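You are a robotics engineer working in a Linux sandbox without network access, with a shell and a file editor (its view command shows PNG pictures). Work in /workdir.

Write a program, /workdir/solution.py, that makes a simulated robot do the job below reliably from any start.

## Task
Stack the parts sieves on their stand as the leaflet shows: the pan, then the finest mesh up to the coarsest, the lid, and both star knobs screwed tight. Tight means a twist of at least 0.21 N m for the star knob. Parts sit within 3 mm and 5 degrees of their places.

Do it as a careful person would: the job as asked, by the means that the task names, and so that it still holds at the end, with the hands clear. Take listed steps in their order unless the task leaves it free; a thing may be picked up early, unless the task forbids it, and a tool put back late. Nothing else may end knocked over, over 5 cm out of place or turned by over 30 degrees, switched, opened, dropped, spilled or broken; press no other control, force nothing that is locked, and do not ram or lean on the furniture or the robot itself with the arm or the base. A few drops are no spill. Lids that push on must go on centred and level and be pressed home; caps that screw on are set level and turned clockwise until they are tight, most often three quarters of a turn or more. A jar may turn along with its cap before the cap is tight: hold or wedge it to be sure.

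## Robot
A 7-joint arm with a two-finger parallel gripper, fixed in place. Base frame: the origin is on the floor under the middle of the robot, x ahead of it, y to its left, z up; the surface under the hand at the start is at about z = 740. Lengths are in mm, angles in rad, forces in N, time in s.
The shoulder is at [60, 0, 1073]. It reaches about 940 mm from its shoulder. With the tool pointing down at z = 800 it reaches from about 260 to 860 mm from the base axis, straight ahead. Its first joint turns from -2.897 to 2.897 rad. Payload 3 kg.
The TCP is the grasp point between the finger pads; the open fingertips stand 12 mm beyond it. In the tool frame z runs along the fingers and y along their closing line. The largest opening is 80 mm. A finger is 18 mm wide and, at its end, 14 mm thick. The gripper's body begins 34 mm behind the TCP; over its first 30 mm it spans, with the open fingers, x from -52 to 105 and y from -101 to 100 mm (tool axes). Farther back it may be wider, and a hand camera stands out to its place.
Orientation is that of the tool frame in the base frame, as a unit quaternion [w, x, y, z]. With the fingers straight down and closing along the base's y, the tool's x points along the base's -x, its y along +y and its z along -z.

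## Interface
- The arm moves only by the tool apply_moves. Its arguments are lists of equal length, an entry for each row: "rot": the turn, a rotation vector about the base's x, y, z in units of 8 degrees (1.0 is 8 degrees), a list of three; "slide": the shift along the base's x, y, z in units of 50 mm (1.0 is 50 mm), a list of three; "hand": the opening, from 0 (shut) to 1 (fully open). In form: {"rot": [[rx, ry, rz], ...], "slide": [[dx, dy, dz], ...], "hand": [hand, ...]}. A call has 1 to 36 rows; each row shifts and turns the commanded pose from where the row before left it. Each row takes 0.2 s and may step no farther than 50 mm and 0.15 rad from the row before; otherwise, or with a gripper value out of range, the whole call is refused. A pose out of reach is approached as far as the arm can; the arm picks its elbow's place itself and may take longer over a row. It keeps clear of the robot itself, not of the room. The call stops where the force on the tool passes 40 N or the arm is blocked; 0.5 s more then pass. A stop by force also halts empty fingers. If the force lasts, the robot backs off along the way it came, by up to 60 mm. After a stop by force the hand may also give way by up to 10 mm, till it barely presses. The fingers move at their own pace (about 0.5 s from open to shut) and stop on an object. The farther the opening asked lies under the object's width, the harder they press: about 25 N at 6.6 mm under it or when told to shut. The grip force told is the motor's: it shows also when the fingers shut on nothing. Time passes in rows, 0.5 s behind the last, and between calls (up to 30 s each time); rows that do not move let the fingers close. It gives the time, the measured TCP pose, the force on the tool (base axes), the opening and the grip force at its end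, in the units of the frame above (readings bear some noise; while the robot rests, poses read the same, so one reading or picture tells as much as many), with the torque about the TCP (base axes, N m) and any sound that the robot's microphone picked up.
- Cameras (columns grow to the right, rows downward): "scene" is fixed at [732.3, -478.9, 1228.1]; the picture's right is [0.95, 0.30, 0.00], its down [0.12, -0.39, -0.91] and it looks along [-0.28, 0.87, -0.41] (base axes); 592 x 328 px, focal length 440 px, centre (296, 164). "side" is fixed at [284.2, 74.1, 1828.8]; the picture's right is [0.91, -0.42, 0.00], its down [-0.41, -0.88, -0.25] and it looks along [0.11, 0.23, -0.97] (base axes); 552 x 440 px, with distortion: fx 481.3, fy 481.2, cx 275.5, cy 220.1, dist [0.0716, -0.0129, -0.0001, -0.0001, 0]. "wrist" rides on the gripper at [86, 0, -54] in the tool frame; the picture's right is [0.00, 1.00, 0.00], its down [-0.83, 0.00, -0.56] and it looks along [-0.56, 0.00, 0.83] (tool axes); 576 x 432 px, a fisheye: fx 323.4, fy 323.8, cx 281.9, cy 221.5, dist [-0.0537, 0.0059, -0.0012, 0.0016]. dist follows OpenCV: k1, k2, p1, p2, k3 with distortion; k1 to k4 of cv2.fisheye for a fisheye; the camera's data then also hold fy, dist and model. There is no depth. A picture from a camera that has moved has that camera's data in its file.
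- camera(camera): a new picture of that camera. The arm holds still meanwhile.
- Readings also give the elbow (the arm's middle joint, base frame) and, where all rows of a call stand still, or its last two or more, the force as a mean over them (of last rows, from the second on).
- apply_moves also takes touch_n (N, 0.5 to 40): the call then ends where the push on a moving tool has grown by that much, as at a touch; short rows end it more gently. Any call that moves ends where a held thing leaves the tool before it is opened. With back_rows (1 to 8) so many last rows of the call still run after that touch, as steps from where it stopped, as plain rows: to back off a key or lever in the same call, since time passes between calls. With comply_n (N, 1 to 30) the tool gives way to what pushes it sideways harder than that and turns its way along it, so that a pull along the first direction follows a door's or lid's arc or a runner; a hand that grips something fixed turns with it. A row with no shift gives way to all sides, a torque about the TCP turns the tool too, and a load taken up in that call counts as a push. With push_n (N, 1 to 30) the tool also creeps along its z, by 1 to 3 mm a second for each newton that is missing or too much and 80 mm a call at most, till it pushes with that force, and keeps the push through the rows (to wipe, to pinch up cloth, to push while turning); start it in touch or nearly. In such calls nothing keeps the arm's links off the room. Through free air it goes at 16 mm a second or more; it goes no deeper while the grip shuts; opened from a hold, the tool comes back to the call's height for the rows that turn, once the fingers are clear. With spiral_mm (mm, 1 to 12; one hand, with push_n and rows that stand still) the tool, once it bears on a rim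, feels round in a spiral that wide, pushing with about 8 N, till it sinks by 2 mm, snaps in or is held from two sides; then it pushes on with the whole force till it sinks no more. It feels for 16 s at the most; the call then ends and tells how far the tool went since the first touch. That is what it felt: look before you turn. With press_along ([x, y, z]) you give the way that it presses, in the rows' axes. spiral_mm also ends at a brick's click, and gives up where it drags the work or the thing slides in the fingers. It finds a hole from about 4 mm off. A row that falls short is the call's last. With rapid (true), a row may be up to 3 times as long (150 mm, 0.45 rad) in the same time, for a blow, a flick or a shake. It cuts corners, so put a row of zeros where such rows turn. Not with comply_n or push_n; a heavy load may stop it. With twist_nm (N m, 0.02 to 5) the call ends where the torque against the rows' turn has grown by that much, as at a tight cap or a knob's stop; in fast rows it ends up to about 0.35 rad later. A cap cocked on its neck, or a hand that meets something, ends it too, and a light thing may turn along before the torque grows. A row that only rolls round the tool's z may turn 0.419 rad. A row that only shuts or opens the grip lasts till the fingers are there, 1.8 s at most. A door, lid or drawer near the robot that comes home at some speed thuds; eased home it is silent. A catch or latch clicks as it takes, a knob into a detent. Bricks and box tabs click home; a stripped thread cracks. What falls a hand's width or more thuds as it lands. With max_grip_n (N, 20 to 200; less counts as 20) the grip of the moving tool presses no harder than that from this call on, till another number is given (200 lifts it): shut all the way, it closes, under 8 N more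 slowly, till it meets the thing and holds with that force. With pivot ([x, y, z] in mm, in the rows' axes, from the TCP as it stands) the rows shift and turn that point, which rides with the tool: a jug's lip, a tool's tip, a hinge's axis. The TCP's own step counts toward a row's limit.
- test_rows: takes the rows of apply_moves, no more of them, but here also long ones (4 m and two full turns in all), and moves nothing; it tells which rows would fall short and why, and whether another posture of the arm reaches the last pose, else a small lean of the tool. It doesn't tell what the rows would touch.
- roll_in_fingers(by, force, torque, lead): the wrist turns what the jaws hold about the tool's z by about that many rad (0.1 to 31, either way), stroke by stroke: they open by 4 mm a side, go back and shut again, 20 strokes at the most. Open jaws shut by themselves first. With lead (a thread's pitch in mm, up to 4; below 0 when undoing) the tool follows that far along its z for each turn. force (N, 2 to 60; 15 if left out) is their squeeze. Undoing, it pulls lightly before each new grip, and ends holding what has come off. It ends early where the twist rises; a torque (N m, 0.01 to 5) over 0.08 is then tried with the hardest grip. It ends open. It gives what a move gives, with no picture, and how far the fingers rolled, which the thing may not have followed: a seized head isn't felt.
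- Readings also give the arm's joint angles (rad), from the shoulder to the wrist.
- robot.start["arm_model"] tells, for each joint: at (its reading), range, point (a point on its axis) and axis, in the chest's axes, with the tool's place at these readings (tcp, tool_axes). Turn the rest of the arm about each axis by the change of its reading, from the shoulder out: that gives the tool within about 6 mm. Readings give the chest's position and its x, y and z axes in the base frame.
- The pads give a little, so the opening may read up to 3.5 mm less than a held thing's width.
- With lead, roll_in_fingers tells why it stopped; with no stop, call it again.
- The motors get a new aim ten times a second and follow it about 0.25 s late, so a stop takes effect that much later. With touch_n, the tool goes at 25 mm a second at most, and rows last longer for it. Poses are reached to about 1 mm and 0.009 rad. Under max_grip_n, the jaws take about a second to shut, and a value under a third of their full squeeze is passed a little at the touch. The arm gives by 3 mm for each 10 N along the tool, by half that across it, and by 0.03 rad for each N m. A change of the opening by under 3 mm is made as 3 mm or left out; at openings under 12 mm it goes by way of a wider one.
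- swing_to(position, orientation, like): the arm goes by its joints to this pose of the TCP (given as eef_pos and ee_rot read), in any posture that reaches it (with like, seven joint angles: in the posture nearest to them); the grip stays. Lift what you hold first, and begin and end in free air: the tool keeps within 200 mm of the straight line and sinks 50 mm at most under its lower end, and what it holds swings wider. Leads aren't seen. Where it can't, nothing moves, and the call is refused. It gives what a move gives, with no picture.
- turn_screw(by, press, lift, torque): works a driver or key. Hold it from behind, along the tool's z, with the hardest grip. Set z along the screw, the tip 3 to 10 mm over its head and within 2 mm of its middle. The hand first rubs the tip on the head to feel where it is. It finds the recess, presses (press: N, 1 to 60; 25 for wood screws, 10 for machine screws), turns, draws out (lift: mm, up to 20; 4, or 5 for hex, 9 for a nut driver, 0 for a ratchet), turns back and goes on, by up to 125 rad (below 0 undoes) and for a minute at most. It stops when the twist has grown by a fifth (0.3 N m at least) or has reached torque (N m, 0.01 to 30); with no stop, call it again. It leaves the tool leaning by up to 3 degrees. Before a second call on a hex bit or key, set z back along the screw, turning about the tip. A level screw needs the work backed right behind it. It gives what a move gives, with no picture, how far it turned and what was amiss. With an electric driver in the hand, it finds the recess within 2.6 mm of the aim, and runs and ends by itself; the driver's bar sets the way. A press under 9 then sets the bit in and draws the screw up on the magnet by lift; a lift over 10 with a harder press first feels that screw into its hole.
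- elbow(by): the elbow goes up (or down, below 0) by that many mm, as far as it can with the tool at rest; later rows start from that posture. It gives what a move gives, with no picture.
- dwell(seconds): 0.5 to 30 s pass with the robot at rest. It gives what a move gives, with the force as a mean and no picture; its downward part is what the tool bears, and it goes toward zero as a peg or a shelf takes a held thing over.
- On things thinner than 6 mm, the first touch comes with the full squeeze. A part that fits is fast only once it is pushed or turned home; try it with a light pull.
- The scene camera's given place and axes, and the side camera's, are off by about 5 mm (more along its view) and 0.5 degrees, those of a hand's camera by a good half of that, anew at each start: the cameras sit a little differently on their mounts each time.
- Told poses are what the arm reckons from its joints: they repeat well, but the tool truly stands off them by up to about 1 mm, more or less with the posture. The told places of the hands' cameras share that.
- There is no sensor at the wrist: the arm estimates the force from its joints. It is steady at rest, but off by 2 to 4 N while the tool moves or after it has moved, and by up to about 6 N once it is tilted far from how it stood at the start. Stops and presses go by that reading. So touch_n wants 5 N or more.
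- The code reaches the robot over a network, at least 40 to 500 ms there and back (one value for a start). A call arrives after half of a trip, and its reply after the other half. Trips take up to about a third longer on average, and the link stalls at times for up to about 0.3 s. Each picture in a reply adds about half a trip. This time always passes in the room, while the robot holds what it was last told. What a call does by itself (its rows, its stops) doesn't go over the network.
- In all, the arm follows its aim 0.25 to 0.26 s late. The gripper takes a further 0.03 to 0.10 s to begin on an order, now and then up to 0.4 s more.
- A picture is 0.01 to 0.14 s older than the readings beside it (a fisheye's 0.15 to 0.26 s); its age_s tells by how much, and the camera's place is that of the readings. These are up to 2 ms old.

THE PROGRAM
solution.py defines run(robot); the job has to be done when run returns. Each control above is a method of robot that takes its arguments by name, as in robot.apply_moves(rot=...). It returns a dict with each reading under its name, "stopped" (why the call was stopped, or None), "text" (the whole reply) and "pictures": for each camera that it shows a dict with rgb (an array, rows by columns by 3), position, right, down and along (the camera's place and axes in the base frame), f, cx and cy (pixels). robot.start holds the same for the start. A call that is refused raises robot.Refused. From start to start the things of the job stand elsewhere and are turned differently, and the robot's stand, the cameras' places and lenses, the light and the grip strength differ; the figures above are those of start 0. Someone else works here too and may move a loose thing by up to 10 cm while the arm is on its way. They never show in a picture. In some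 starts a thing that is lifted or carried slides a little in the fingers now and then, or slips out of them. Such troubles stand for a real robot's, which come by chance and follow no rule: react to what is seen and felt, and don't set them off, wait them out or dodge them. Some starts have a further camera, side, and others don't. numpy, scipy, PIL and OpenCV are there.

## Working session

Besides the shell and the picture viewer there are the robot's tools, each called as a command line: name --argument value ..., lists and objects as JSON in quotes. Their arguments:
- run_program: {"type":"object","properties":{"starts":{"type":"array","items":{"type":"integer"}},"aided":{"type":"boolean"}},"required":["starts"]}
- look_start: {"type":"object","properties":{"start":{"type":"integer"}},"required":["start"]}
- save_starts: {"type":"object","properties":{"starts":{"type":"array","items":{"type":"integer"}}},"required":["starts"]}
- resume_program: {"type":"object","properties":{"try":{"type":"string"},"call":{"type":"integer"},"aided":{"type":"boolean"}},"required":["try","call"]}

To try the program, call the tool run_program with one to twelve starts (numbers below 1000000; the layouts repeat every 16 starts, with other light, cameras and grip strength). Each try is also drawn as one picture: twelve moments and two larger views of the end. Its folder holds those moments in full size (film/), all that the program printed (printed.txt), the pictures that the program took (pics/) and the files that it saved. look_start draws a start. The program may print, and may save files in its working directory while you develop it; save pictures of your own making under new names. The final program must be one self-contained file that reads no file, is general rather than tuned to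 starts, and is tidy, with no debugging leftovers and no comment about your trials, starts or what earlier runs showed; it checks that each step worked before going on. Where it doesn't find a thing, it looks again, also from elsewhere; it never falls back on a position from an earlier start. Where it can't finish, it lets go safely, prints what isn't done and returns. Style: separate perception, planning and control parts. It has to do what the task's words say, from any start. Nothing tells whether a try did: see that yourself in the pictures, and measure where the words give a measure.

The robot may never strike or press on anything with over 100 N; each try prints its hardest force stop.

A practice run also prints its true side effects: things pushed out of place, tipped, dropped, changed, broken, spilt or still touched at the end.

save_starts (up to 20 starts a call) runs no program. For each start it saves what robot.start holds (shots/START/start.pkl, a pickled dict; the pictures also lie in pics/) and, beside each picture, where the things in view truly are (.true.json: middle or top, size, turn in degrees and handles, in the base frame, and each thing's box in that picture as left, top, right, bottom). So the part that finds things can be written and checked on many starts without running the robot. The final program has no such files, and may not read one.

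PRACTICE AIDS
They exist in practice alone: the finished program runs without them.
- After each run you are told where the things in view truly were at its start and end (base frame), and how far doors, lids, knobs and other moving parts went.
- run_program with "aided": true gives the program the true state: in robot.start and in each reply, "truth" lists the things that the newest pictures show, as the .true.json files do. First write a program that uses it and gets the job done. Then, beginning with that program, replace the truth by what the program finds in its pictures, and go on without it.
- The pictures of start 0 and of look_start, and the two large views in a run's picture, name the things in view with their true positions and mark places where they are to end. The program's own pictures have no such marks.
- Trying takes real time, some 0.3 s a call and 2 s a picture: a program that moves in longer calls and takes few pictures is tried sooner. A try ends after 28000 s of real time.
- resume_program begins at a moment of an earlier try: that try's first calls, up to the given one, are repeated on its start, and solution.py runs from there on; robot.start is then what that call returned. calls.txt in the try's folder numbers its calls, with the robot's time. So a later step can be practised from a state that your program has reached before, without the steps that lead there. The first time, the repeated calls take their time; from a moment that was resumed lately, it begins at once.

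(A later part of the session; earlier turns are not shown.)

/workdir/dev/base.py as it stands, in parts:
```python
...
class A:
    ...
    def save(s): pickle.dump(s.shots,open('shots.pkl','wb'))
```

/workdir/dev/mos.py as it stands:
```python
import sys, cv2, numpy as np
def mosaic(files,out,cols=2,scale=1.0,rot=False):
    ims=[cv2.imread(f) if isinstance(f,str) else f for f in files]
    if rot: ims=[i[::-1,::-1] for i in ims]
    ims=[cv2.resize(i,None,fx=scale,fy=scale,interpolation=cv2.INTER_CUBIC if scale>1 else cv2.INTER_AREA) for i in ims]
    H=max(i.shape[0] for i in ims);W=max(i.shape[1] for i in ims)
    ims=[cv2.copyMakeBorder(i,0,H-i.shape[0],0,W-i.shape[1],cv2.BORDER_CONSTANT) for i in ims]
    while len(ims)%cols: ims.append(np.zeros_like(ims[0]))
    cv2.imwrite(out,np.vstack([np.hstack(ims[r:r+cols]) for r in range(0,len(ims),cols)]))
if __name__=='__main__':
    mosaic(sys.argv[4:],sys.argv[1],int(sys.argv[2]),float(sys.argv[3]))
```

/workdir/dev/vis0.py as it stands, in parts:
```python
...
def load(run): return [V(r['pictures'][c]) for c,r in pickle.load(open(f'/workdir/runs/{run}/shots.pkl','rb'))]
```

```bash
cd /workdir; ls shots/0/pics; python dev/mos.py tmp/a.png 4 0.8 $(for n in $(seq 0 15); do ls shots/$n/pics/*wrist.png; done)
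```

```text
000_scene.json
000_scene.png
000_scene.true.json
000_side.json
000_side.png
000_side.true.json
000_wrist.json
000_wrist.png
000_wrist.true.json
```

View /workdir/tmp/a.png

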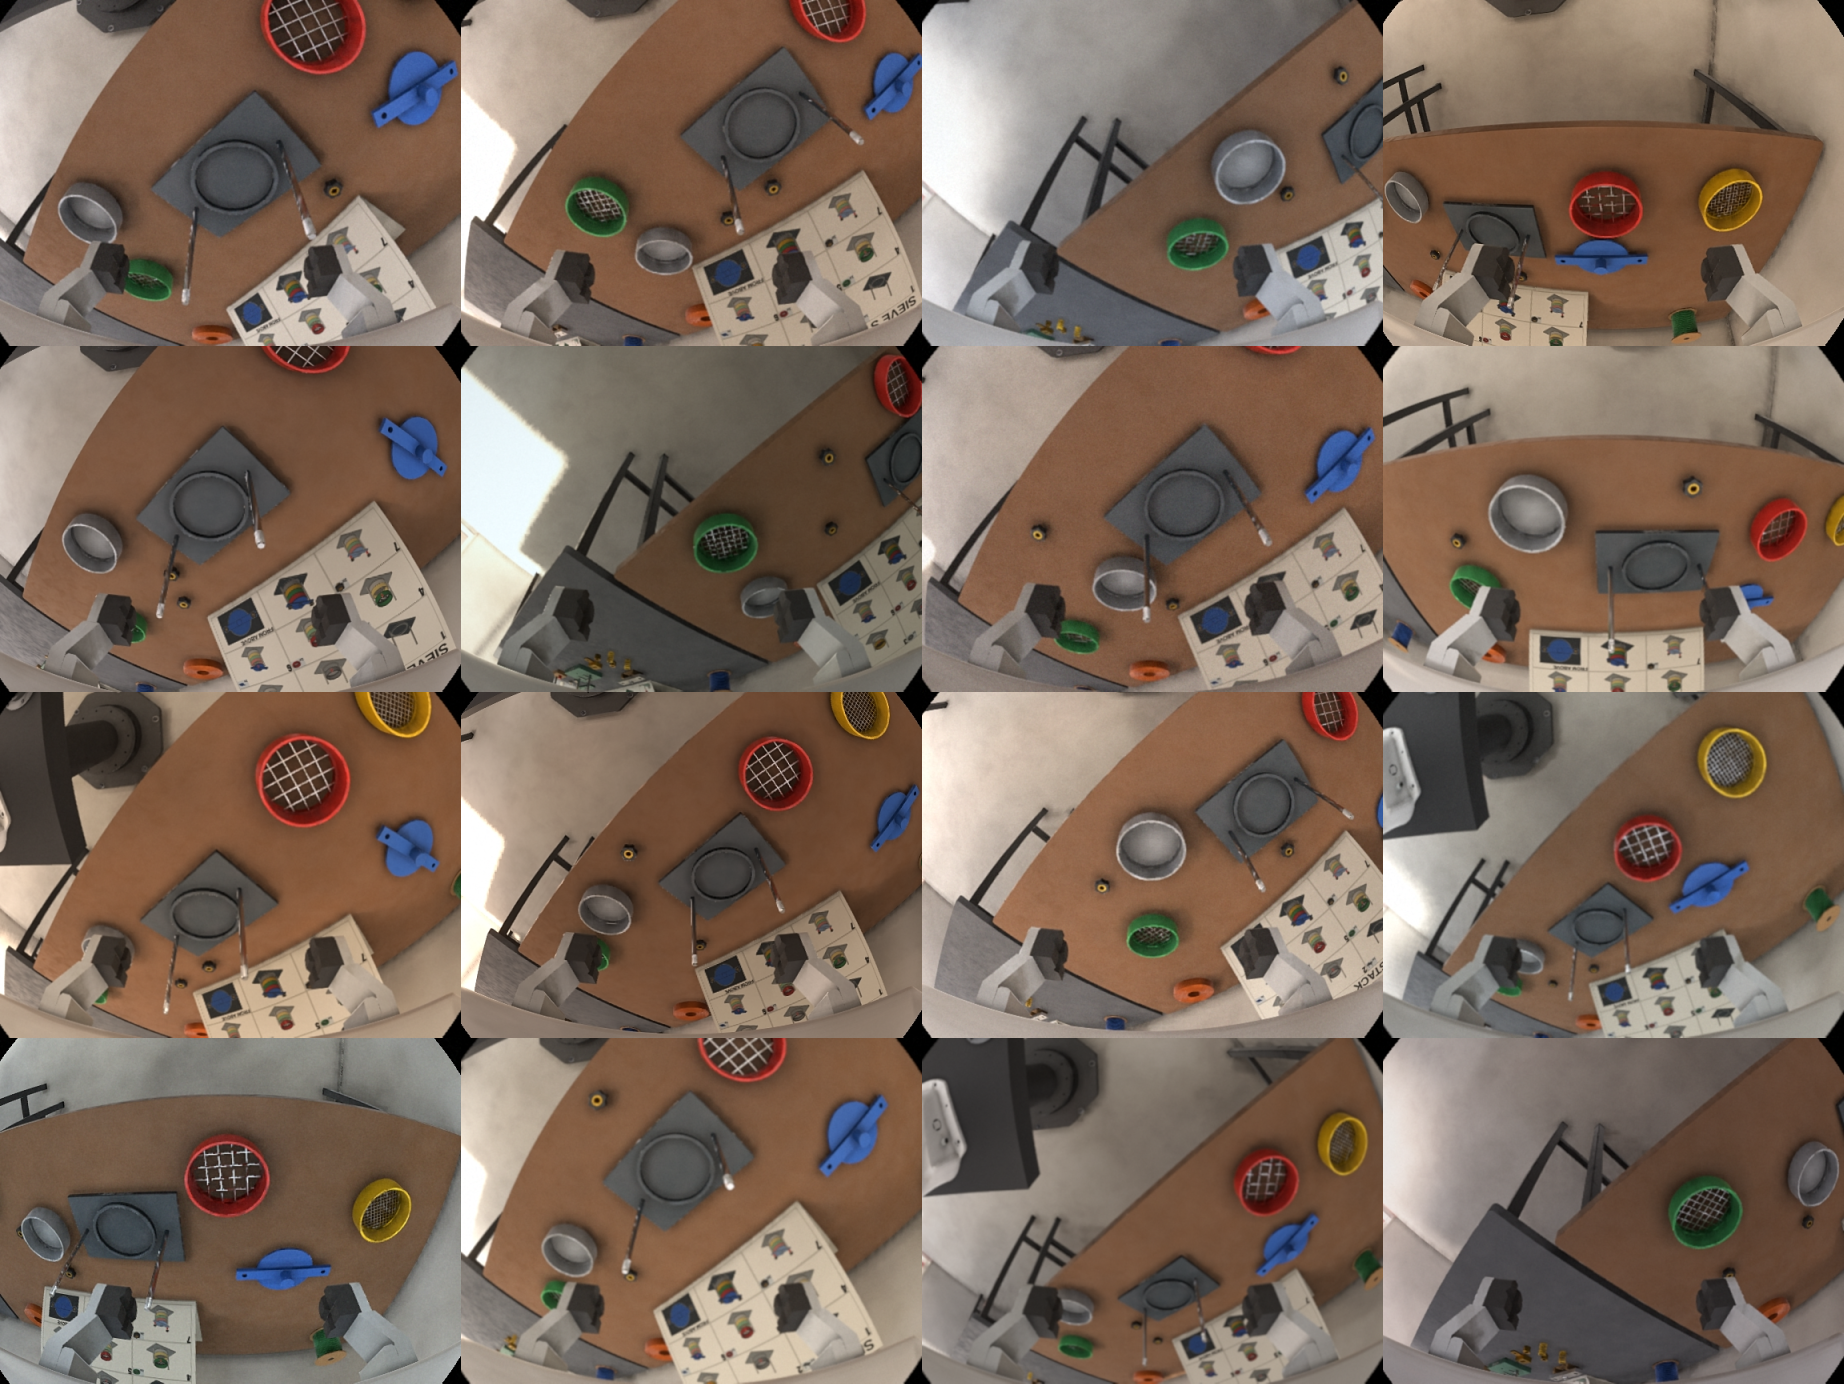

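```bash
mkdir -p /workdir/src; cd /workdir; cat > src/a_geometry.py <<'E'
"""Stack the pan and the sieves on their stand, put the lid on and screw both star knobs tight.

Perception fits models of the parts to the wrist camera's pictures, planning chooses grasps and routes
that keep the hand clear, and control moves the arm. The job at the end checks every step before the next.
Lengths are in mm and angles in rad; poses are 4 x 4 matrices in the base frame.
"""
import itertools
from collections import namedtuple

import cv2
import numpy as np
from numpy import radians
from numpy.linalg import inv, norm
from scipy import ndimage
from scipy.spatial.transform import Rotation

# ======================================================================================================
# Geometry: poses, and the shapes of the parts and the hand
# ======================================================================================================

TABLE = 740.0
SHOULDER = np.array([60.0, 0.0, 1073.0])
UP = np.array([0.0, 0.0, 1.0])


def frame(position=(0, 0, 0), rotvec=(0, 0, 0)):
    pose = np.eye(4)
    pose[:3, :3] = Rotation.from_rotvec(rotvec).as_matrix()
    pose[:3, 3] = position
    return pose


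def upright(position, yaw=0.0):
    return frame(position, yaw * UP)


def place(pose, points):
    return np.asarray(points, float) @ pose[:3, :3].T + pose[:3, 3]


def nudged(pose, shift=(0, 0, 0), rotvec=(0, 0, 0), about=None):
    """The pose turned about a point (its own origin by default) and shifted, both in base axes."""
    about = pose[:3, 3] if about is None else np.asarray(about, float)
    return frame(about + shift, rotvec) @ frame(-about) @ pose


def turn_between(first, second):
    """The rotation vector, in base axes, that takes one pose's axes to the other's."""
    return Rotation.from_matrix(second[:3, :3] @ first[:3, :3].T).as_rotvec()


def swing(start, end):
    """The smallest rotation vector that takes one direction to another."""
    axis = np.cross(start, end)
    return axis / (norm(axis) + 1e-12) * np.arctan2(norm(axis), np.dot(start, end))


def tilt(pose):
    return np.arccos(np.clip(pose[2, 2], -1, 1))


def heading(vector):
    return np.arctan2(vector[1], vector[0])


def level(angle):
    return np.array([np.cos(angle), np.sin(angle), 0.0])


def wrap(angle, period=2 * np.pi):
    return (angle + period / 2) % period - period / 2


def steps(low, high, spacing, least=2):
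    return np.linspace(low, high, max(least, int(np.ceil((high - low) / spacing)) + 1))


class Solid:
    """A cylinder (size: its radius) or a box (size: two half sides) along z, with bores given as (x, radius)."""

    def __init__(self, colour, size, low, high, at=(0, 0), bores=()):
        self.colour, self.low, self.high = colour, low, high
        self.round = np.isscalar(size)
        self.half = np.ones(2) * size
        self.at = np.array(at, float)
        self.bores = [(self.at + (x, 0), radius) for x, radius in bores]

    def hit(self, origin, rays):
        """How far each unit ray runs before it meets the solid; infinite where it misses."""
        def slab(axis, low, high):
            ends = (np.array([[low], [high]]) - origin[axis]) / (rays[:, axis] + 1e-12)
            return ends.min(0), ends.max(0)

        def tube(centre, radius):
            start, flat = origin[:2] - centre, (rays[:, :2] ** 2).sum(1) + 1e-12
            middle = -rays[:, :2] @ start / flat
            square = middle ** 2 - (start @ start - radius ** 2) / flat
            half = np.where(square > 0, np.sqrt(np.abs(square)), -np.inf)
            return middle - half, middle + half

        spans = [slab(2, self.low, self.high)]
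        if self.round:
            spans.append(tube(self.at, self.half[0]))
        else:
            spans += [slab(i, self.at[i] - self.half[i], self.at[i] + self.half[i]) for i in (0, 1)]
        enter, leave = np.max([s[0] for s in spans], 0), np.min([s[1] for s in spans], 0)
        for bore in self.bores:
            first, last = tube(*bore)
            enter = np.where((first < enter) & (enter < last), last, enter)
        return np.where((enter > 0) & (enter < leave), enter, np.inf)

    def distance(self, points):
        """How far the points are from the solid; below zero inside it."""
        x, y, z = np.moveaxis(points - (*self.at, 0), -1, 0)
        if self.round:
            across = np.hypot(x, y) - self.half[0]
        else:
            across = np.maximum(np.abs(x) - self.half[0], np.abs(y) - self.half[1])
        for centre, radius in self.bores:
            across = np.maximum(across, radius - norm(points[..., :2] - centre, axis=-1))
        return np.maximum(across, np.maximum(self.low - z, z - self.high))

    def corners(self):
        return self.at + self.half * np.array([(1, 1), (-1, 1), (-1, -1), (1, -1)])

    def section(self, spacing):
        """Points round the cross-section, with their tangents, as rows of x, y, dx, dy."""
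        rows = []
        for centre, radius in self.bores + [(self.at, self.half[0])] * self.round:
            angle = steps(0, 2 * np.pi, spacing / radius, least=9)[1:]
            cos, sin = np.cos(angle), np.sin(angle)
            rows.append(np.c_[centre + radius * np.c_[cos, sin], -sin, cos])
        if not self.round:
            for start, end in zip(self.corners(), np.roll(self.corners(), 1, 0)):
                along = (end - start) / norm(end - start)
                marks = steps(0, norm(end - start), spacing, least=3)[1:-1, None]
                rows.append(np.c_[start + marks * along, np.ones_like(marks) * along])
        return np.vstack(rows)

    def edges(self, eye, spacing):
        """Points on the edges that the solid may show to an eye, and the edges' directions there."""
        ring = self.section(spacing)
        if self.round:
            to_eye = eye[:2] - self.at
            graze = np.arccos(self.half[0] / max(norm(to_eye), self.half[0]))
            posts = [self.at + self.half[0] * level(heading(to_eye) + side)[:2] for side in (graze, -graze)]
        else:
            posts = self.corners()
        rows = [np.c_[ring[:, :2], np.full(len(ring), z), ring[:, 2:], np.zeros(len(ring))]
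                for z in (self.low, self.high)]
        rows += [(*post, z, *UP) for post in posts for z in steps(self.low, self.high, spacing, least=3)[1:-1]]
        return np.hsplit(np.vstack(rows), 2)

    def surface(self, spacing):
        """Points spread over the solid's surface."""
        ring = self.section(spacing)[:, :2]
        ring = ring if self.round else np.vstack([ring, self.corners()])
        points = [np.c_[ring, np.full(len(ring), z)] for z in steps(self.low, self.high, spacing)]
        marks = [steps(middle - half, middle + half, spacing)[1:-1] for middle, half in zip(self.at, self.half)]
        faces = np.array(list(itertools.product(*marks, (self.low, self.high)))).reshape(-1, 3)
        return np.vstack(points + [faces[self.distance(faces) <= 1e-6]])


Body = namedtuple('Body', 'shape pose')

# Each part's origin is the middle of its foot, and z is up when it sits as it should.
RING_RADIUS, RING_HEIGHT, SPIGOT = 56.0, 39.0, 7.0
ROD_OFFSET, ROD_HEIGHT = 77.5, 169.5
PAN_SEAT = 13.7
BAR_TOP = 20.0
KNOB_HEIGHT = 18.3


def ring_shape(colour):
    return (Solid(colour, RING_RADIUS, SPIGOT, RING_HEIGHT, bores=[(0, 52.0)]),
            Solid(colour, 51.0, 0, SPIGOT),
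            Solid(None, 52.0, SPIGOT, SPIGOT + 4))


LID = (Solid('blue', 51.0, 0, SPIGOT),
       Solid('blue', RING_RADIUS, SPIGOT, 11.6),
       Solid('blue', (92.0, 12.0), 11.6, BAR_TOP, bores=[(ROD_OFFSET, 4.6), (-ROD_OFFSET, 4.6)]),
       Solid('blue', 11.0, BAR_TOP, 39.0),
       Solid('blue', 13.0, 39.0, 43.0))
KNOB = (Solid('yellow', 7.8, 0, KNOB_HEIGHT, bores=[(0, 4.5)]),
        Solid('black', 12.4, 4.0, 18.0),
        *(Solid('black', 4.5, 4.0, 18.0, at=10.0 * level(lobe)[:2]) for lobe in np.arange(6) * np.pi / 3))
STAND = (Solid('slate', (100.0, 70.0), 0, 12.0),
         Solid('slate', 58.3, 12.0, 20.5, bores=[(0, 52.8)]),
         *(Solid('steel', 3.9, 12.0, ROD_HEIGHT - 13, at=(x, 0)) for x in (ROD_OFFSET, -ROD_OFFSET)),
         *(Solid('grey', 3.9, ROD_HEIGHT - 13, ROD_HEIGHT, at=(x, 0)) for x in (ROD_OFFSET, -ROD_OFFSET)))
LEAFLET = (Solid('grey', (210.0, 1.5), 0, 298.0),)
LEAFLET_LEAN = radians(28)


def hand_shape(gap):
    """The hand in the tool frame, with its fingers that far apart."""
    fingers = [solid for side in (1, -1) for solid in (
        Solid(None, (9.5, 7.0), -12, 12, at=(0, side * (gap / 2 + 7))),
        Solid(None, (11.0, 9.0), -22, -8, at=(0, side * (gap / 2 + 14))),
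        Solid(None, (12.0, 13.0), -34, -18, at=(0, side * (gap / 2 + 22))))]
    return (*fingers,
            Solid(None, (33.0, 101.0), -100, -34),
            Solid(None, (78.5, 22.0), -100, -34, at=(26.5, 0)),
            Solid(None, 58.0, -290, -100))
E
cat > dev/tools.py <<'E'
import sys, json, glob, pickle, types, cv2, numpy as np
sys.path.insert(0,'/workdir/dev')
from mos import mosaic
np.set_printoptions(suppress=True,linewidth=200,precision=2)
def source(): return ''.join(open(f).read() for f in sorted(glob.glob('/workdir/src/[a-z]_*.py')))
S=types.ModuleType('S'); exec(compile(source(),'/workdir/tmp/sol.py','exec'),S.__dict__); open('/workdir/tmp/sol.py','w').write(source())
def leaf_pose(c,yaw):
    p=S.upright([0,0,0],np.radians(yaw))@S.frame(rotvec=[-S.LEAFLET_LEAN,0,0]); 
    return p
def true_body(t):
    n=t['name']; c=t['centre']; y=np.radians(t['yaw']); z=t['foot_top_z'][0]
    if 'leaflet' in n: return None
    sh=S.STAND if 'stand' in n else S.LID if 'lid' in n else S.KNOB if 'knob' in n else S.ring_shape(n.split()[0]) if ('sieve' in n or 'pan' in n) else None
    return sh and S.Body(sh,S.upright([c[0],c[1],z],y))
def pixel_rays(pic):
    h,w=pic['rgb'].shape[:2]; uv=np.stack(np.meshgrid(np.arange(w),np.arange(h)),-1).reshape(-1,2).astype(float)
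    q=(uv-[pic['cx'],pic['cy']])/[pic['f'],pic.get('fy',pic['f'])]
    if pic.get('model')=='fisheye':
        k=pic['dist']; rd=np.hypot(*q.T)+1e-9; t=rd.copy()
        for _ in range(8): t=rd/(1+t*t*(k[0]+t*t*(k[1]+t*t*(k[2]+t*t*k[3]))))
        d=np.c_[q*(np.sin(t)/rd)[:,None],np.cos(t)]
    else: d=np.c_[q,np.ones(len(q))]; d/=np.linalg.norm(d,axis=1,keepdims=True)
    return d
def tool_pose(r):
    q=r['ee_rot']; return S.frame(r['eef_pos'],S.Rotation.from_quat([*q[1:],q[0]]).as_rotvec())
def cam_pose(pic):
    p=np.eye(4); u,_,vt=np.linalg.svd(np.array([pic['right'],pic['down'],pic['along']]).T); p[:3,:3]=u@vt; p[:3,3]=pic['position']; return p
def render(pic,bodies,cam=None):
    cam=cam_pose(pic) if cam is None else cam; d=pixel_rays(pic)@cam[:3,:3].T
    best=np.full(len(d),np.inf); lab=np.full(len(d),-1); names=[]
    for bi,b in enumerate(bodies):
        I=np.linalg.inv(b.pose); o=S.place(I,cam[:3,3]); r=d@I[:3,:3].T
        for s in b.shape:
            t=s.hit(o,r); m=t<best; best[m]=t[m]; lab[m]=len(names); names.append((bi,s.colour))
    return lab.reshape(pic['rgb'].shape[:2]),names
def contour(pic,lab,zoom=2):
    im=cv2.resize(pic['rgb'][...,::-1].copy(),None,fx=zoom,fy=zoom,interpolation=cv2.INTER_CUBIC); L=cv2.resize(lab.astype(np.int16),None,fx=zoom,fy=zoom,interpolation=cv2.INTER_NEAREST)
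    e=(L!=np.roll(L,1,0))|(L!=np.roll(L,1,1)); im[e]=(255,255,0); return im
def start_truth(n):
    T={}
    for f in glob.glob(f'/workdir/shots/{n}/pics/*.true.json'):
        t=json.load(open(f)); t=t if isinstance(t,list) else t.get('things',t)
        for x in t: T[(x['name'],tuple(x['centre']))]=x
    return list(T.values())
E
python - <<'E'
import sys; sys.path.insert(0,'dev')
from tools import *
sh=pickle.load(open('runs/004_start0/shots.pkl','rb'))
ims=[]
for i in (1,2,8,0,14,20):
    c,r=sh[i]; pic=r['pictures'][c]; a=r['arm']
    lab,_=render(pic,[S.Body(S.hand_shape(a['finger_gap']),tool_pose(a))])
    ims.append(contour(pic,lab,2)); print(c)
mosaic(ims,'tmp/a.png',3,0.55)
st={}
for n in range(16):
    s=pickle.load(open(f'shots/{n}/start.pkl','rb')); pic=s['pictures']['wrist']
    B=[b for b in map(true_body,start_truth(n)) if b]+[S.Body(S.hand_shape(80),tool_pose(s))]
    lab,names=render(pic,B); rgb=pic['rgb'].astype(float)+3
    a=np.log(rgb[...,0]/rgb[...,1]); b=np.log(rgb[...,2]/rgb[...,1])
    m=(lab<0)&(a>0.18)&(a<0.6)&(b<-0.1)&(b>-0.55); tab=np.median(rgb[m],0)
    line=f'{n} table {tab} {np.log(tab[0]/tab[1]):.2f} {np.log(tab[2]/tab[1]):.2f} |'
    w=rgb/tab*[1.42,1,0.73]; st.setdefault('table',[]).append(w[m][::20])
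    for col in ['red','green','yellow','blue','grey','slate','black']:
        mk=np.isin(lab,[i for i,x in enumerate(names) if x[1]==col]); mk=S.ndimage.binary_erosion(mk,iterations=2)
        if mk.sum()>10:
            c=np.median(w[mk],0); line+=f' {col} {c[0]/c.sum():.2f} {c[2]/c.sum():.2f} {c.mean():.2f}'; st.setdefault(col,[]).append(w[mk])
    print(line)
for k,v in st.items():
    v=np.vstack(v); ch=v/v.sum(1,keepdims=True); print(k,np.percentile(np.c_[ch,v.mean(1)],[10,50,90],axis=0).T.ravel())
E
```

```text
wrist
wrist
wrist
wrist
wrist
wrist
0 table [125.  91.  69.] 0.32 -0.28 | red 0.61 0.18 0.93 green 0.25 0.26 0.59 blue 0.20 0.50 1.18 grey 0.36 0.31 0.88 slate 0.33 0.33 0.86 black 0.39 0.27 0.58
1 table [126.  88.  64.] 0.36 -0.32 | red 0.70 0.13 0.74 green 0.27 0.25 0.53 blue 0.20 0.51 1.15 grey 0.36 0.32 0.84 slate 0.34 0.33 0.86 black 0.40 0.27 0.42
2 table [120.  91.  72.] 0.28 -0.23 | green 0.24 0.27 0.66 grey 0.35 0.32 1.03 black 0.40 0.29 0.38
3 table [122.  83.  56.] 0.39 -0.39 | red 0.70 0.13 0.65 yellow 0.55 0.05 0.98 blue 0.19 0.51 1.16 grey 0.36 0.32 0.91 slate 0.33 0.34 0.80 black 0.44 0.24 0.66
4 table [118.  84.  63.] 0.34 -0.29 | red 0.65 0.15 0.82 green 0.26 0.26 0.60 blue 0.20 0.50 1.15 grey 0.35 0.32 0.95 slate 0.34 0.33 0.94 black 0.38 0.30 0.52
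5 table [87. 65. 46.] 0.29 -0.35 | red 0.71 0.12 0.81 green 0.27 0.28 0.80 grey 0.35 0.32 1.09 black 0.41 0.26 0.70
6 table [129.  91.  68.] 0.35 -0.29 | red 0.58 0.18 0.80 green 0.25 0.26 0.65 blue 0.20 0.50 1.14 grey 0.37 0.30 1.04 slate 0.33 0.33 0.83 black 0.41 0.26 0.81
7 table [135.  97.  70.] 0.33 -0.33 | red 0.71 0.13 0.74 green 0.25 0.27 0.68 yellow 0.55 0.06 0.99 blue 0.20 0.49 1.11 grey 0.35 0.32 1.05 slate 0.33 0.33 0.79 black 0.38 0.28 0.81
8 table [134.  91.  63.] 0.39 -0.37 | red 0.56 0.19 0.90 yellow 0.54 0.08 1.10 blue 0.19 0.51 1.18 grey 0.37 0.30 1.44 slate 0.34 0.33 0.92 black 0.41 0.26 0.50
9 table [110.  75.  52.] 0.38 -0.37 | red 0.63 0.16 0.80 green 0.28 0.26 0.60 yellow 0.55 0.07 1.13 blue 0.19 0.51 1.11 grey 0.36 0.32 0.90 slate 0.34 0.33 0.87 black 0.41 0.27 0.38
10 table [143. 101.  74.] 0.35 -0.31 | red 0.71 0.13 0.76 green 0.25 0.27 0.71 blue 0.18 0.52 1.03 grey 0.36 0.31 1.23 slate 0.33 0.33 0.80 black 0.41 0.25 0.76
11 table [118.  89.  68.] 0.28 -0.27 | red 0.68 0.14 0.65 yellow 0.53 0.09 1.09 blue 0.20 0.50 1.17 grey 0.36 0.32 0.97 black 0.39 0.28 0.49
12 table [112.  87.  68.] 0.25 -0.25 | red 0.66 0.15 0.76 yellow 0.54 0.06 1.00 blue 0.19 0.51 1.17 grey 0.35 0.32 0.94 slate 0.33 0.34 0.84 black 0.41 0.26 0.23
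13 table [132.  95.  69.] 0.33 -0.32 | red 0.67 0.15 0.75 green 0.28 0.26 0.79 blue 0.20 0.50 1.18 grey 0.36 0.31 0.98 slate 0.34 0.33 0.91 black 0.40 0.27 0.78
14 table [114.  82.  60.] 0.33 -0.31 | red 0.70 0.13 0.64 green 0.25 0.26 0.63 yellow 0.55 0.06 0.96 blue 0.20 0.51 1.10 grey 0.35 0.32 0.92 black 0.44 0.24 0.46
15 table [98. 70. 54.] 0.34 -0.26 | green 0.24 0.27 0.73 grey 0.35 0.32 1.18 black 0.39 0.27 0.51
table [0.44 0.45 0.46 0.31 0.32 0.32 0.23 0.23 0.24 0.87 1.05 1.14]
red [0.55 0.67 0.73 0.15 0.18 0.24 0.12 0.15 0.21 0.55 0.75 1.26]
green [0.23 0.25 0.32 0.41 0.48 0.5  0.25 0.27 0.28 0.51 0.66 1.13]
blue [0.18 0.19 0.21 0.29 0.3  0.3  0.49 0.51 0.53 0.74 1.16 1.27]
grey [0.34 0.35 0.37 0.32 0.33 0.33 0.3  0.32 0.33 0.79 0.98 1.65]
slate [0.33 0.34 0.34 0.33 0.33 0.34 0.32 0.33 0.34 0.65 0.85 0.97]
black [0.36 0.4  0.45 0.32 0.33 0.35 0.21 0.27 0.31 0.3  0.59 1.09]
yellow [0.48 0.54 0.56 0.37 0.39 0.4  0.04 0.07 0.14 0.82 1.02 1.57]
```

View /workdir/tmp/a.png

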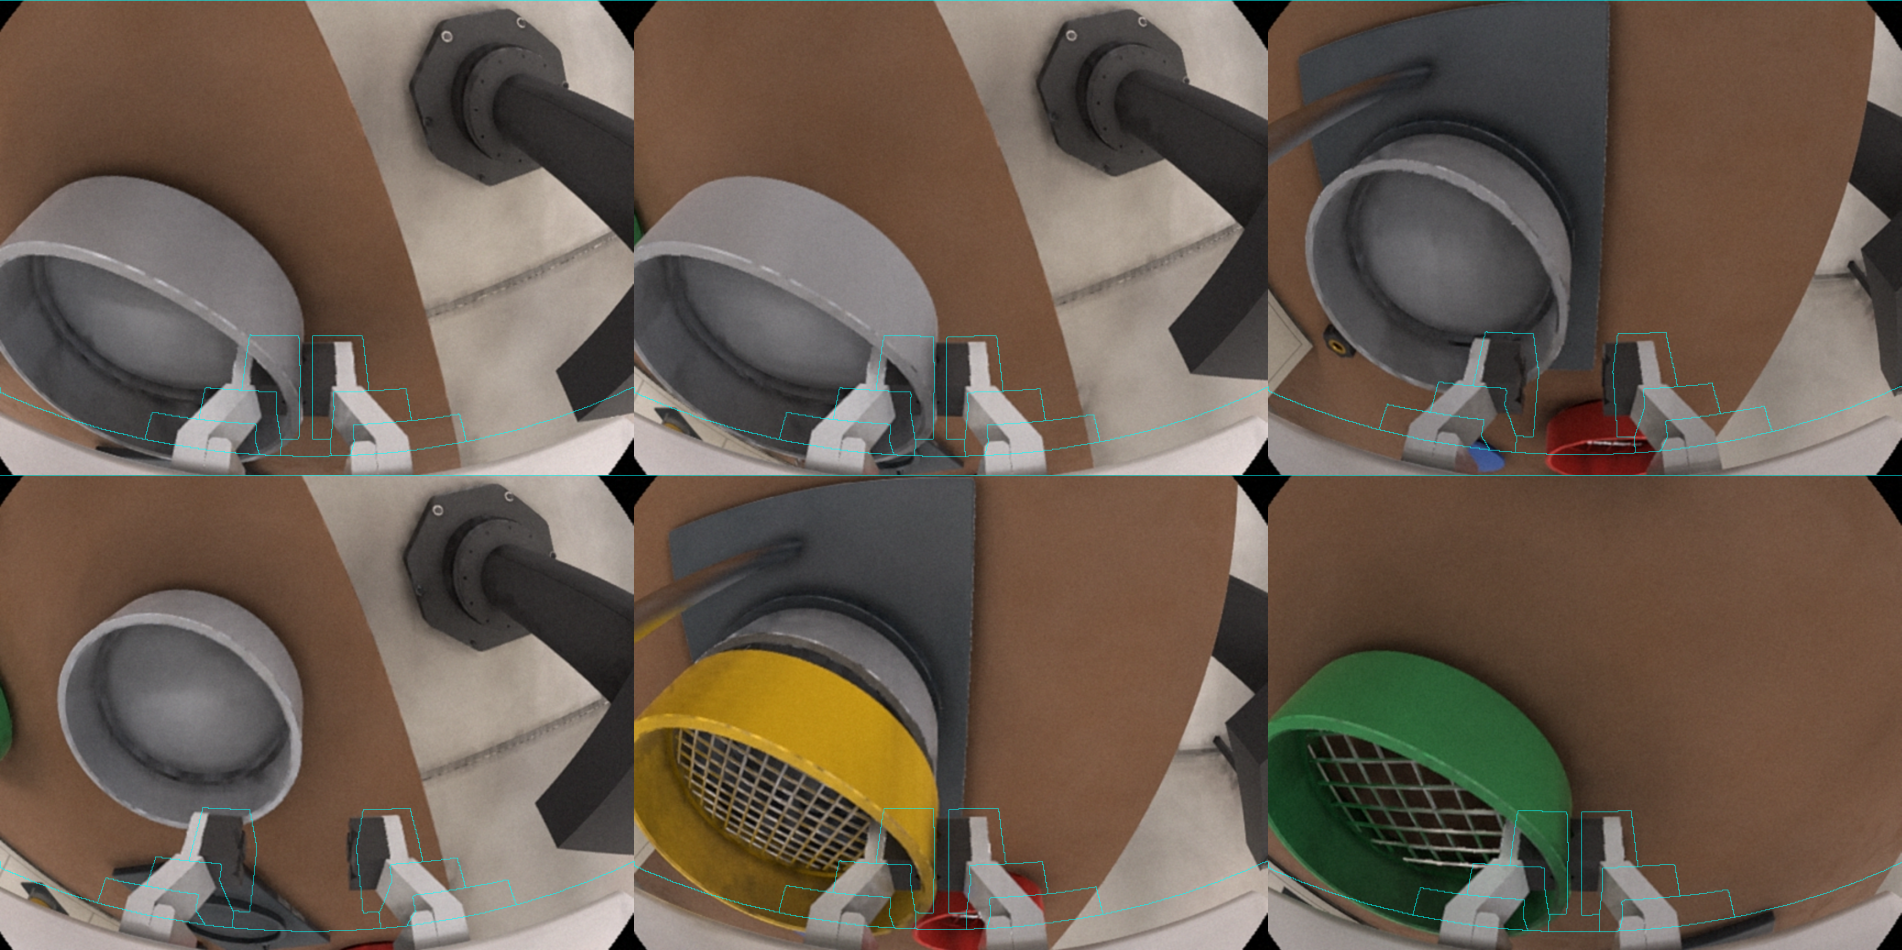

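```bash
cd /workdir; python - <<'E'
import re
s=open('src/a_geometry.py').read()
s=s.replace("Solid('slate',","Solid('grey',").replace("'steel'","'mirror'")
open('src/a_geometry.py','w').write(s)
E
cat > src/b_perception.py <<'E'


# ======================================================================================================
# Perception: colours, edges, model fits and the search for parts
# ======================================================================================================

TABLE_RGB = np.array([1.42, 1.0, 0.73])
SHADES = {'red': [(0.69, 0.14), (0.58, 0.20)],  # shares of red and blue, in white light
          'green': [(0.25, 0.26)],
          'yellow': [(0.54, 0.07), (0.49, 0.13)],
          'blue': [(0.19, 0.51), (0.25, 0.43)],
          'grey': [(0.345, 0.325)],
          'table': [(0.45, 0.23)],
          'orange': [(0.63, 0.10)]}
LAYER = {name: 3 + index for index, name in enumerate([*SHADES, 'black', 'mirror'])}
UNKNOWN, HIDDEN = LAYER['mirror'], -1

# How far a fit may move a thing: along x, y, z, then about x, y, z.
RESTING = np.array([50, 50, 0, 0, 0, 0.5])
FREE = np.array([30, 30, 30, 0.4, 0.4, 0.4])
MOUNT = np.array([4, 4, 4, 0.008, 0.008, 0.008])

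# How far from the model each round of a fit looks for edges.
WIDE, NEAR, FINE = (24, 12, 6, 3, 1), (8, 4, 2, 1), (2, 1, 1)

Edges = namedtuple('Edges', 'view points normals targets found coloured')
Fit = namedtuple('Fit', 'pose support count')


def colour_layers(rgb):
    """The picture balanced on the table's colour, followed by how much each pixel belongs to each colour."""
    rgb = rgb.astype(np.float32) + 3
    red, blue = np.log(rgb[..., 0] / rgb[..., 1]), np.log(rgb[..., 2] / rgb[..., 1])
    brown = (np.abs(red - 0.35) < 0.2) & (np.abs(blue + 0.32) < 0.22)
    rgb *= TABLE_RGB / np.median(rgb[brown], 0) if brown.mean() > 0.02 else 1 / np.median(rgb)
    smooth = cv2.GaussianBlur(rgb, (0, 0), 0.8)
    shares = smooth / smooth.sum(2, keepdims=True)
    likeness = np.dstack([sum(np.exp(-((shares - (r, 1 - r - b, b)) ** 2).sum(2) / 0.005) for r, b in shades)
                          for shades in SHADES.values()])
    members = likeness / (likeness.sum(2, keepdims=True) + 1e-3)
    dull = members[..., LAYER['grey'] - 3] + members[..., LAYER['table'] - 3]
    black = dull * np.clip((0.75 - smooth[..., 0] / TABLE_RGB[0] - 0.2) / 0.2, 0, 1)
    return np.dstack([rgb, members, black, np.zeros_like(black)]).astype(np.float32)


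class View:
    """A picture of the wrist camera, with the camera's pose and the hand that hides part of it."""

    def __init__(self, picture, hand, mount):
        self.layers = colour_layers(picture['rgb'])
        self.size = np.array(picture['rgb'].shape[1::-1])
        self.focal = np.array([picture['f'], picture['fy']])
        self.centre = np.array([picture['cx'], picture['cy']])
        self.bend = np.array([*picture['dist'][::-1], 1.0])
        axes = Rotation.from_matrix(np.transpose([picture['right'], picture['down'], picture['along']]))
        self.told = frame(picture['position'], axes.as_rotvec())
        self.pose = self.told @ mount
        self.hand = hand
        self.image_circle = cv2.erode(np.uint8(picture['rgb'].max(2) > 0) | self.middle(), np.ones((9, 9)))

    def middle(self):
        return cv2.circle(np.zeros(self.size[::-1], np.uint8), np.int32(self.centre), int(self.size[0] / 2), 1, -1)

    @property
    def eye(self):
        return self.pose[:3, 3]

    def project(self, points):
        local = (points - self.eye) @ self.pose[:3, :3]
        across = np.hypot(local[..., 0], local[..., 1]) + 1e-9
        angle = np.minimum(np.arctan2(across, local[..., 2]), 1.5)
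        scale = angle * np.polyval(self.bend, angle ** 2) / across
        return self.centre + self.focal * local[..., :2] * scale[..., None]

    def rays(self, pixels):
        flat = (pixels - self.centre) / self.focal
        bent = angle = norm(flat, axis=-1, keepdims=True) + 1e-9
        for _ in range(6):
            angle = bent / np.polyval(self.bend, angle ** 2)
        return np.concatenate([flat / bent * np.sin(angle), np.cos(angle)], -1) @ self.pose[:3, :3].T

    def shows(self, pixels):
        column, row = np.moveaxis(np.clip(pixels, 0, self.size - 1).astype(int), -1, 0)
        return ((pixels > 4) & (pixels < self.size - 5)).all(-1) & (self.image_circle[row, column] > 0)

    def sample(self, pixels):
        pixels = np.clip(pixels, 0, self.size - 1.001)
        column, row = np.moveaxis(pixels.astype(int), -1, 0)
        right, down = np.moveaxis(np.float32(pixels % 1), -1, 0)[..., None]
        upper = self.layers[row, column] * (1 - right) + self.layers[row, column + 1] * right
        lower = self.layers[row + 1, column] * (1 - right) + self.layers[row + 1, column + 1] * right
        return upper * (1 - down) + lower * down

    def open_to(self, points, known):
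        """Where the points fall in the picture, and which of them neither the hand nor a known thing covers."""
        stride = 4
        grid = np.stack(np.meshgrid(*(np.arange(stride / 2, size, stride) for size in self.size)), -1)
        depth, _ = cast([self.hand, *known], self.eye, self.rays(grid.reshape(-1, 2)))
        depth = ndimage.minimum_filter(depth.reshape(grid.shape[:2]), 2)
        pixels = self.project(points)
        column, row = np.moveaxis((np.clip(pixels, 0, self.size - 1) / stride).astype(int), -1, 0)
        return pixels, self.shows(pixels) & (depth[row, column] > norm(points - self.eye, axis=-1))


def cast(bodies, eye, rays):
    """The distance and the colour layer of what each ray meets first."""
    depth, layer = np.full(len(rays), np.inf), np.full(len(rays), UNKNOWN)
    for shape, pose in bodies:
        origin, local = place(inv(pose), eye), rays @ pose[:3, :3]
        if not (norm(np.cross(local, origin), axis=1) < extent(shape)).any():
            continue
        for solid in shape:
            length = solid.hit(origin, local)
            nearer = length < depth
            depth[nearer], layer[nearer] = length[nearer], LAYER.get(solid.colour, HIDDEN)
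    return depth, layer


def visible_edges(view, group, others):
    """Points on the edges that a group of bodies shows: with their directions and the colours on either side."""
    points, tangents = [], []
    for shape, pose in group:
        eye = place(inv(pose), view.eye)
        for solid in shape:
            spacing = 6 * norm(eye - (*solid.at, solid.high)) / view.focal[0]
            local, directions = solid.edges(eye, spacing)
            points.append(place(pose, local))
            tangents.append(directions @ pose[:3, :3].T)
    points, tangents = np.vstack(points), np.vstack(tangents)
    distance = norm(points - view.eye, axis=1)
    rays = (points - view.eye) / distance[:, None]
    sideways = np.cross(tangents, rays)
    keep = view.shows(view.project(points)) & (norm(sideways, axis=1) > 0.25)
    points, tangents, distance, rays, sideways = (a[keep] for a in (points, tangents, distance, rays, sideways))
    offset = 1.2 / view.focal[0]
    sideways *= offset / norm(sideways, axis=1, keepdims=True)
    depth, layer = cast([*group, *others, view.hand], view.eye, np.vstack([rays - sideways, rays, rays + sideways]))
    depth, (before, _, after) = np.minimum(depth, 1e4).reshape(3, -1), layer.reshape(3, -1)
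    creased = np.abs(depth[0] + depth[2] - 2 * distance) > offset * distance
    keep = (depth[1] > distance - 1) & (before != HIDDEN) & (after != HIDDEN) & (creased | (before != after))
    return points[keep], tangents[keep], sideways[keep], before[keep], after[keep]


def match_edges(view, group, others, reach):
    """Looks across each edge of the model, at most `reach` mm to either side, for that edge in the picture."""
    points, tangents, sideways, before, after = visible_edges(view, group, others)
    pixels = view.project(points)
    normals = (view.project(points + 0.1 * tangents) - pixels)[:, ::-1] * (1, -1)
    normals *= (np.sign(((view.project(points + sideways) - pixels) * normals).sum(1)) / norm(normals, axis=1))[:, None]
    limit = np.clip(reach * view.focal[0] / norm(points - view.eye, axis=1), 2, 60)[:, None]
    offsets = np.arange(-limit.max(initial=0) - 4, limit.max(initial=0) + 4, 0.5)
    profile = view.sample(pixels[:, None] + normals[:, None] * offsets[:, None])
    row = np.arange(len(points))

    contrast = 2 * norm(ndimage.gaussian_filter1d(profile[..., :3], 1.6, axis=1, order=1), axis=2)
    change = 7.5 * ndimage.gaussian_filter1d(profile[row, :, after] - profile[row, :, before], 3.0, axis=1, order=1)
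    coloured = before != after
    gate = np.where(coloured[:, None], np.clip(change, 0, 0.6) / 0.6, float(reach <= 3))
    score = gate * np.sqrt(contrast) * (np.abs(offsets) <= limit) * (1 - 0.3 * (offsets / limit) ** 2)
    best = np.clip(score.argmax(1), 3, len(offsets) - 4)
    found = (gate[row, best] > 0.3) & (contrast[row, best] > 0.03)

    best += contrast[row[:, None], best[:, None] + np.arange(-2, 3)].argmax(1) - 2
    left, peak, right = (contrast[row, best + shift] for shift in (-1, 0, 1))
    found &= coloured | (peak >= np.maximum(left, right))
    shift = offsets[best] + 0.25 * np.clip((right - left) / np.maximum(2 * peak - left - right, 1e-6), -1, 1)
    return Edges(view, points, normals, pixels + normals * shift[:, None], found, coloured)


def misfit(edges, points):
    """By how many pixels these points miss the edges found for them."""
    return ((edges.view.project(points) - edges.targets) * edges.normals).sum(1)


def fit(group, views, freedom, others=(), reaches=NEAR, mount_freedom=np.zeros(6)):
    """Moves a group of bodies as one until its edges lie on those in the views; may adjust the cameras too.

    Gives the first body's pose, the share of the colour edges that are where they should be, and their number.
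    """
    freedom = np.r_[freedom, mount_freedom]
    pose, moved = group[0].pose, np.zeros(12)
    relative = [Body(shape, inv(pose) @ own) for shape, own in group]
    for reach in reaches:
        placed, start = [Body(shape, pose @ own) for shape, own in relative], pose
        matches = [match_edges(view, placed, others, reach) for view in views]
        total = sum(edges.found.sum() for edges in matches)
        for softness in (0.5, 0.3, 0.2):
            stiffness, pull = np.eye(12), -moved
            for edges in matches:
                view, points = edges.view, place(pose @ inv(start), edges.points)
                errors = misfit(edges, points)
                slope = np.stack([misfit(edges, points + 0.01 * axis) - errors for axis in np.eye(3)], 1) / 0.01
                camera = [-part @ view.pose[:3, :3] for part in (slope, np.cross(points - view.eye, slope))]
                rows = np.hstack([slope, np.cross(points - pose[:3, 3], slope), *camera]) * freedom
                scale = np.maximum(softness * reach * norm(slope, axis=1), 0.6)
                weights = edges.found / (1 + (errors / scale) ** 2) * 4 / np.sqrt(1 + total / 10)
                stiffness, pull = stiffness + (rows.T * weights) @ rows, pull - (rows.T * weights) @ errors
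            step = np.linalg.solve(stiffness, pull)
            moved = moved + step
            shift, turn, camera_shift, camera_turn = np.split(step * freedom, 4)
            pose = nudged(pose, shift, turn)
            for view in views:
                view.pose = view.pose @ frame(camera_shift, camera_turn)
    agreed = np.concatenate([
        (edges.found & (np.abs(misfit(edges, place(pose @ inv(start), edges.points))) < 1.5))[edges.coloured]
        for edges in matches])
    return Fit(pose, agreed.sum() / (len(agreed) + 5), len(agreed))


def colour_spots(views, colours, radius, height, centre, span, known):
    """The places at one height where the views show a patch of these colours and this size, the best first."""
    cell = radius / 6
    marks = np.arange(-span, span, cell)
    grid = np.stack(np.meshgrid(centre[0] + marks, centre[1] + marks, [height]), -1)[:, :, 0]
    within = norm(grid[..., :2] - SHOULDER[:2], axis=-1) < 1000
    amount, weight = np.zeros((2, *within.shape))
    for view in views:
        pixels, clear = view.open_to(grid[within], known)
        column, row = np.clip(pixels, 0, view.size - 1).astype(int).T
        amount[within] += clear * sum(view.layers[row, column, LAYER[colour]] for colour in colours)
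        weight[within] += clear
    share = amount / (weight + 0.2)
    inner, outer = (ndimage.gaussian_filter(share, size) for size in (3.5, 8))
    score = inner - outer
    peaks = (score == ndimage.maximum_filter(score, 7)) & (score > 0.04)
    return sorted(zip(score[peaks], grid[peaks]), key=lambda spot: -spot[0])
E
python - <<'E'
s=open('/workdir/src/a_geometry.py').read()
s=s.replace('''Body = namedtuple('Body', 'shape pose')
''','''Body = namedtuple('Body', 'shape pose')


def extent(shape):
    """The radius of a ball round the origin that holds the shape."""
    return max(np.hypot(norm(solid.at) + norm(solid.half), max(solid.high, -solid.low)) for solid in shape)

''')
open('/workdir/src/a_geometry.py','w').write(s)
E
cat >> dev/tools.py <<'E'
def mkview(c,r,mount=np.eye(4)):
    a=r.get('arm',r); v=S.View(r['pictures'][c],S.Body(S.hand_shape(a['finger_gap']),tool_pose(a)),mount); v.pic=r['pictures'][c]; v.truth=r.get('truth'); v.arm=a; return v
def views_of(run,mount=np.eye(4)): return [mkview(c,r,mount) for c,r in pickle.load(open(f'/workdir/runs/{run}/shots.pkl','rb')) if c=='wrist']
def draw(v,group,others=(),reach=1,zoom=2,box=None):
    im=cv2.resize(v.pic['rgb'][...,::-1].copy(),None,fx=zoom,fy=zoom,interpolation=cv2.INTER_CUBIC)
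    e=S.match_edges(v,group,others,reach); uv=v.project(e.points); err=S.misfit(e,e.points)
    for p,t,f,c,r in zip(uv,e.targets,e.found,e.coloured,err):
        q=tuple(int(round(x)) for x in (p+.5)*zoom-.5)
        col=((0,255,0) if c else (255,255,0)) if f and abs(r)<1.5 else ((0,0,255) if c else (255,0,255))
        cv2.circle(im,q,1 if zoom<3 else 2,col,-1)
    if box is not None and len(uv):
        c=((uv.min(0)+uv.max(0))/2*zoom).astype(int); M=np.float32([[1,0,box-c[0]],[0,1,box-c[1]]]); im=cv2.warpAffine(im,M,(2*box,2*box))
    return im
def pp(p): return 'p %s yaw %.1f tilt %s'%(p[:3,3],np.degrees(S.heading(p[:3,0])),np.degrees(p[:2,2]))
def classes(v):
    cols=np.array([(0,0,255),(0,255,0),(0,255,255),(255,0,0),(200,200,200),(40,70,110),(0,128,255)],float)
    im=v.layers[...,3:10]@cols; k=v.layers[...,10:11]; return (im*(1-k)+k*np.array([255,0,255])).astype(np.uint8)
E
python - <<'E'
import sys,time; sys.path.insert(0,'/workdir/dev')
from tools import *
vs=views_of('003_start0')
st=S.Body(S.STAND,S.upright([440,400,740],-0.7))
t=time.time(); f=S.fit([st],vs[:11],S.RESTING,reaches=S.WIDE,mount_freedom=S.MOUNT); print(pp(f.pose),f[1:],time.time()-t)
f=S.fit([S.Body(S.STAND,f.pose)],vs[:11],S.RESTING,reaches=S.FINE,mount_freedom=S.MOUNT); print(pp(f.pose),f[1:],time.time()-t)
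m=np.linalg.inv(vs[0].told)@vs[0].pose; print(m[:3,3],S.Rotation.from_matrix(m[:3,:3]).as_rotvec()*100,np.load('/workdir/tmp/cal0.npy')); np.save('/workdir/tmp/mount0.npy',m)
mosaic([draw(vs[i],[S.Body(S.STAND,f.pose)]) for i in (0,3,10)]+[cv2.resize(classes(vs[10]),None,fx=2,fy=2)],'/workdir/tmp/a.png',2,0.8)
E
```

```text
Traceback (most recent call last):
  File "<stdin>", line 3, in <module>
  File "/workdir/dev/tools.py", line 47, in views_of
    def views_of(run,mount=np.eye(4)): return [mkview(c,r,mount) for c,r in pickle.load(open(f'/workdir/runs/{run}/shots.pkl','rb')) if c=='wrist']
                                               ~~~~~~^^^^^^^^^^^
  File "/workdir/dev/tools.py", line 46, in mkview
    a=r.get('arm',r); v=S.View(r['pictures'][c],S.Body(S.hand_shape(a['finger_gap']),tool_pose(a)),mount); v.pic=r['pictures'][c]; v.truth=r.get('truth'); v.arm=a; return v
                                                                    ~^^^^^^^^^^^^^^
KeyError: 'finger_gap'
```

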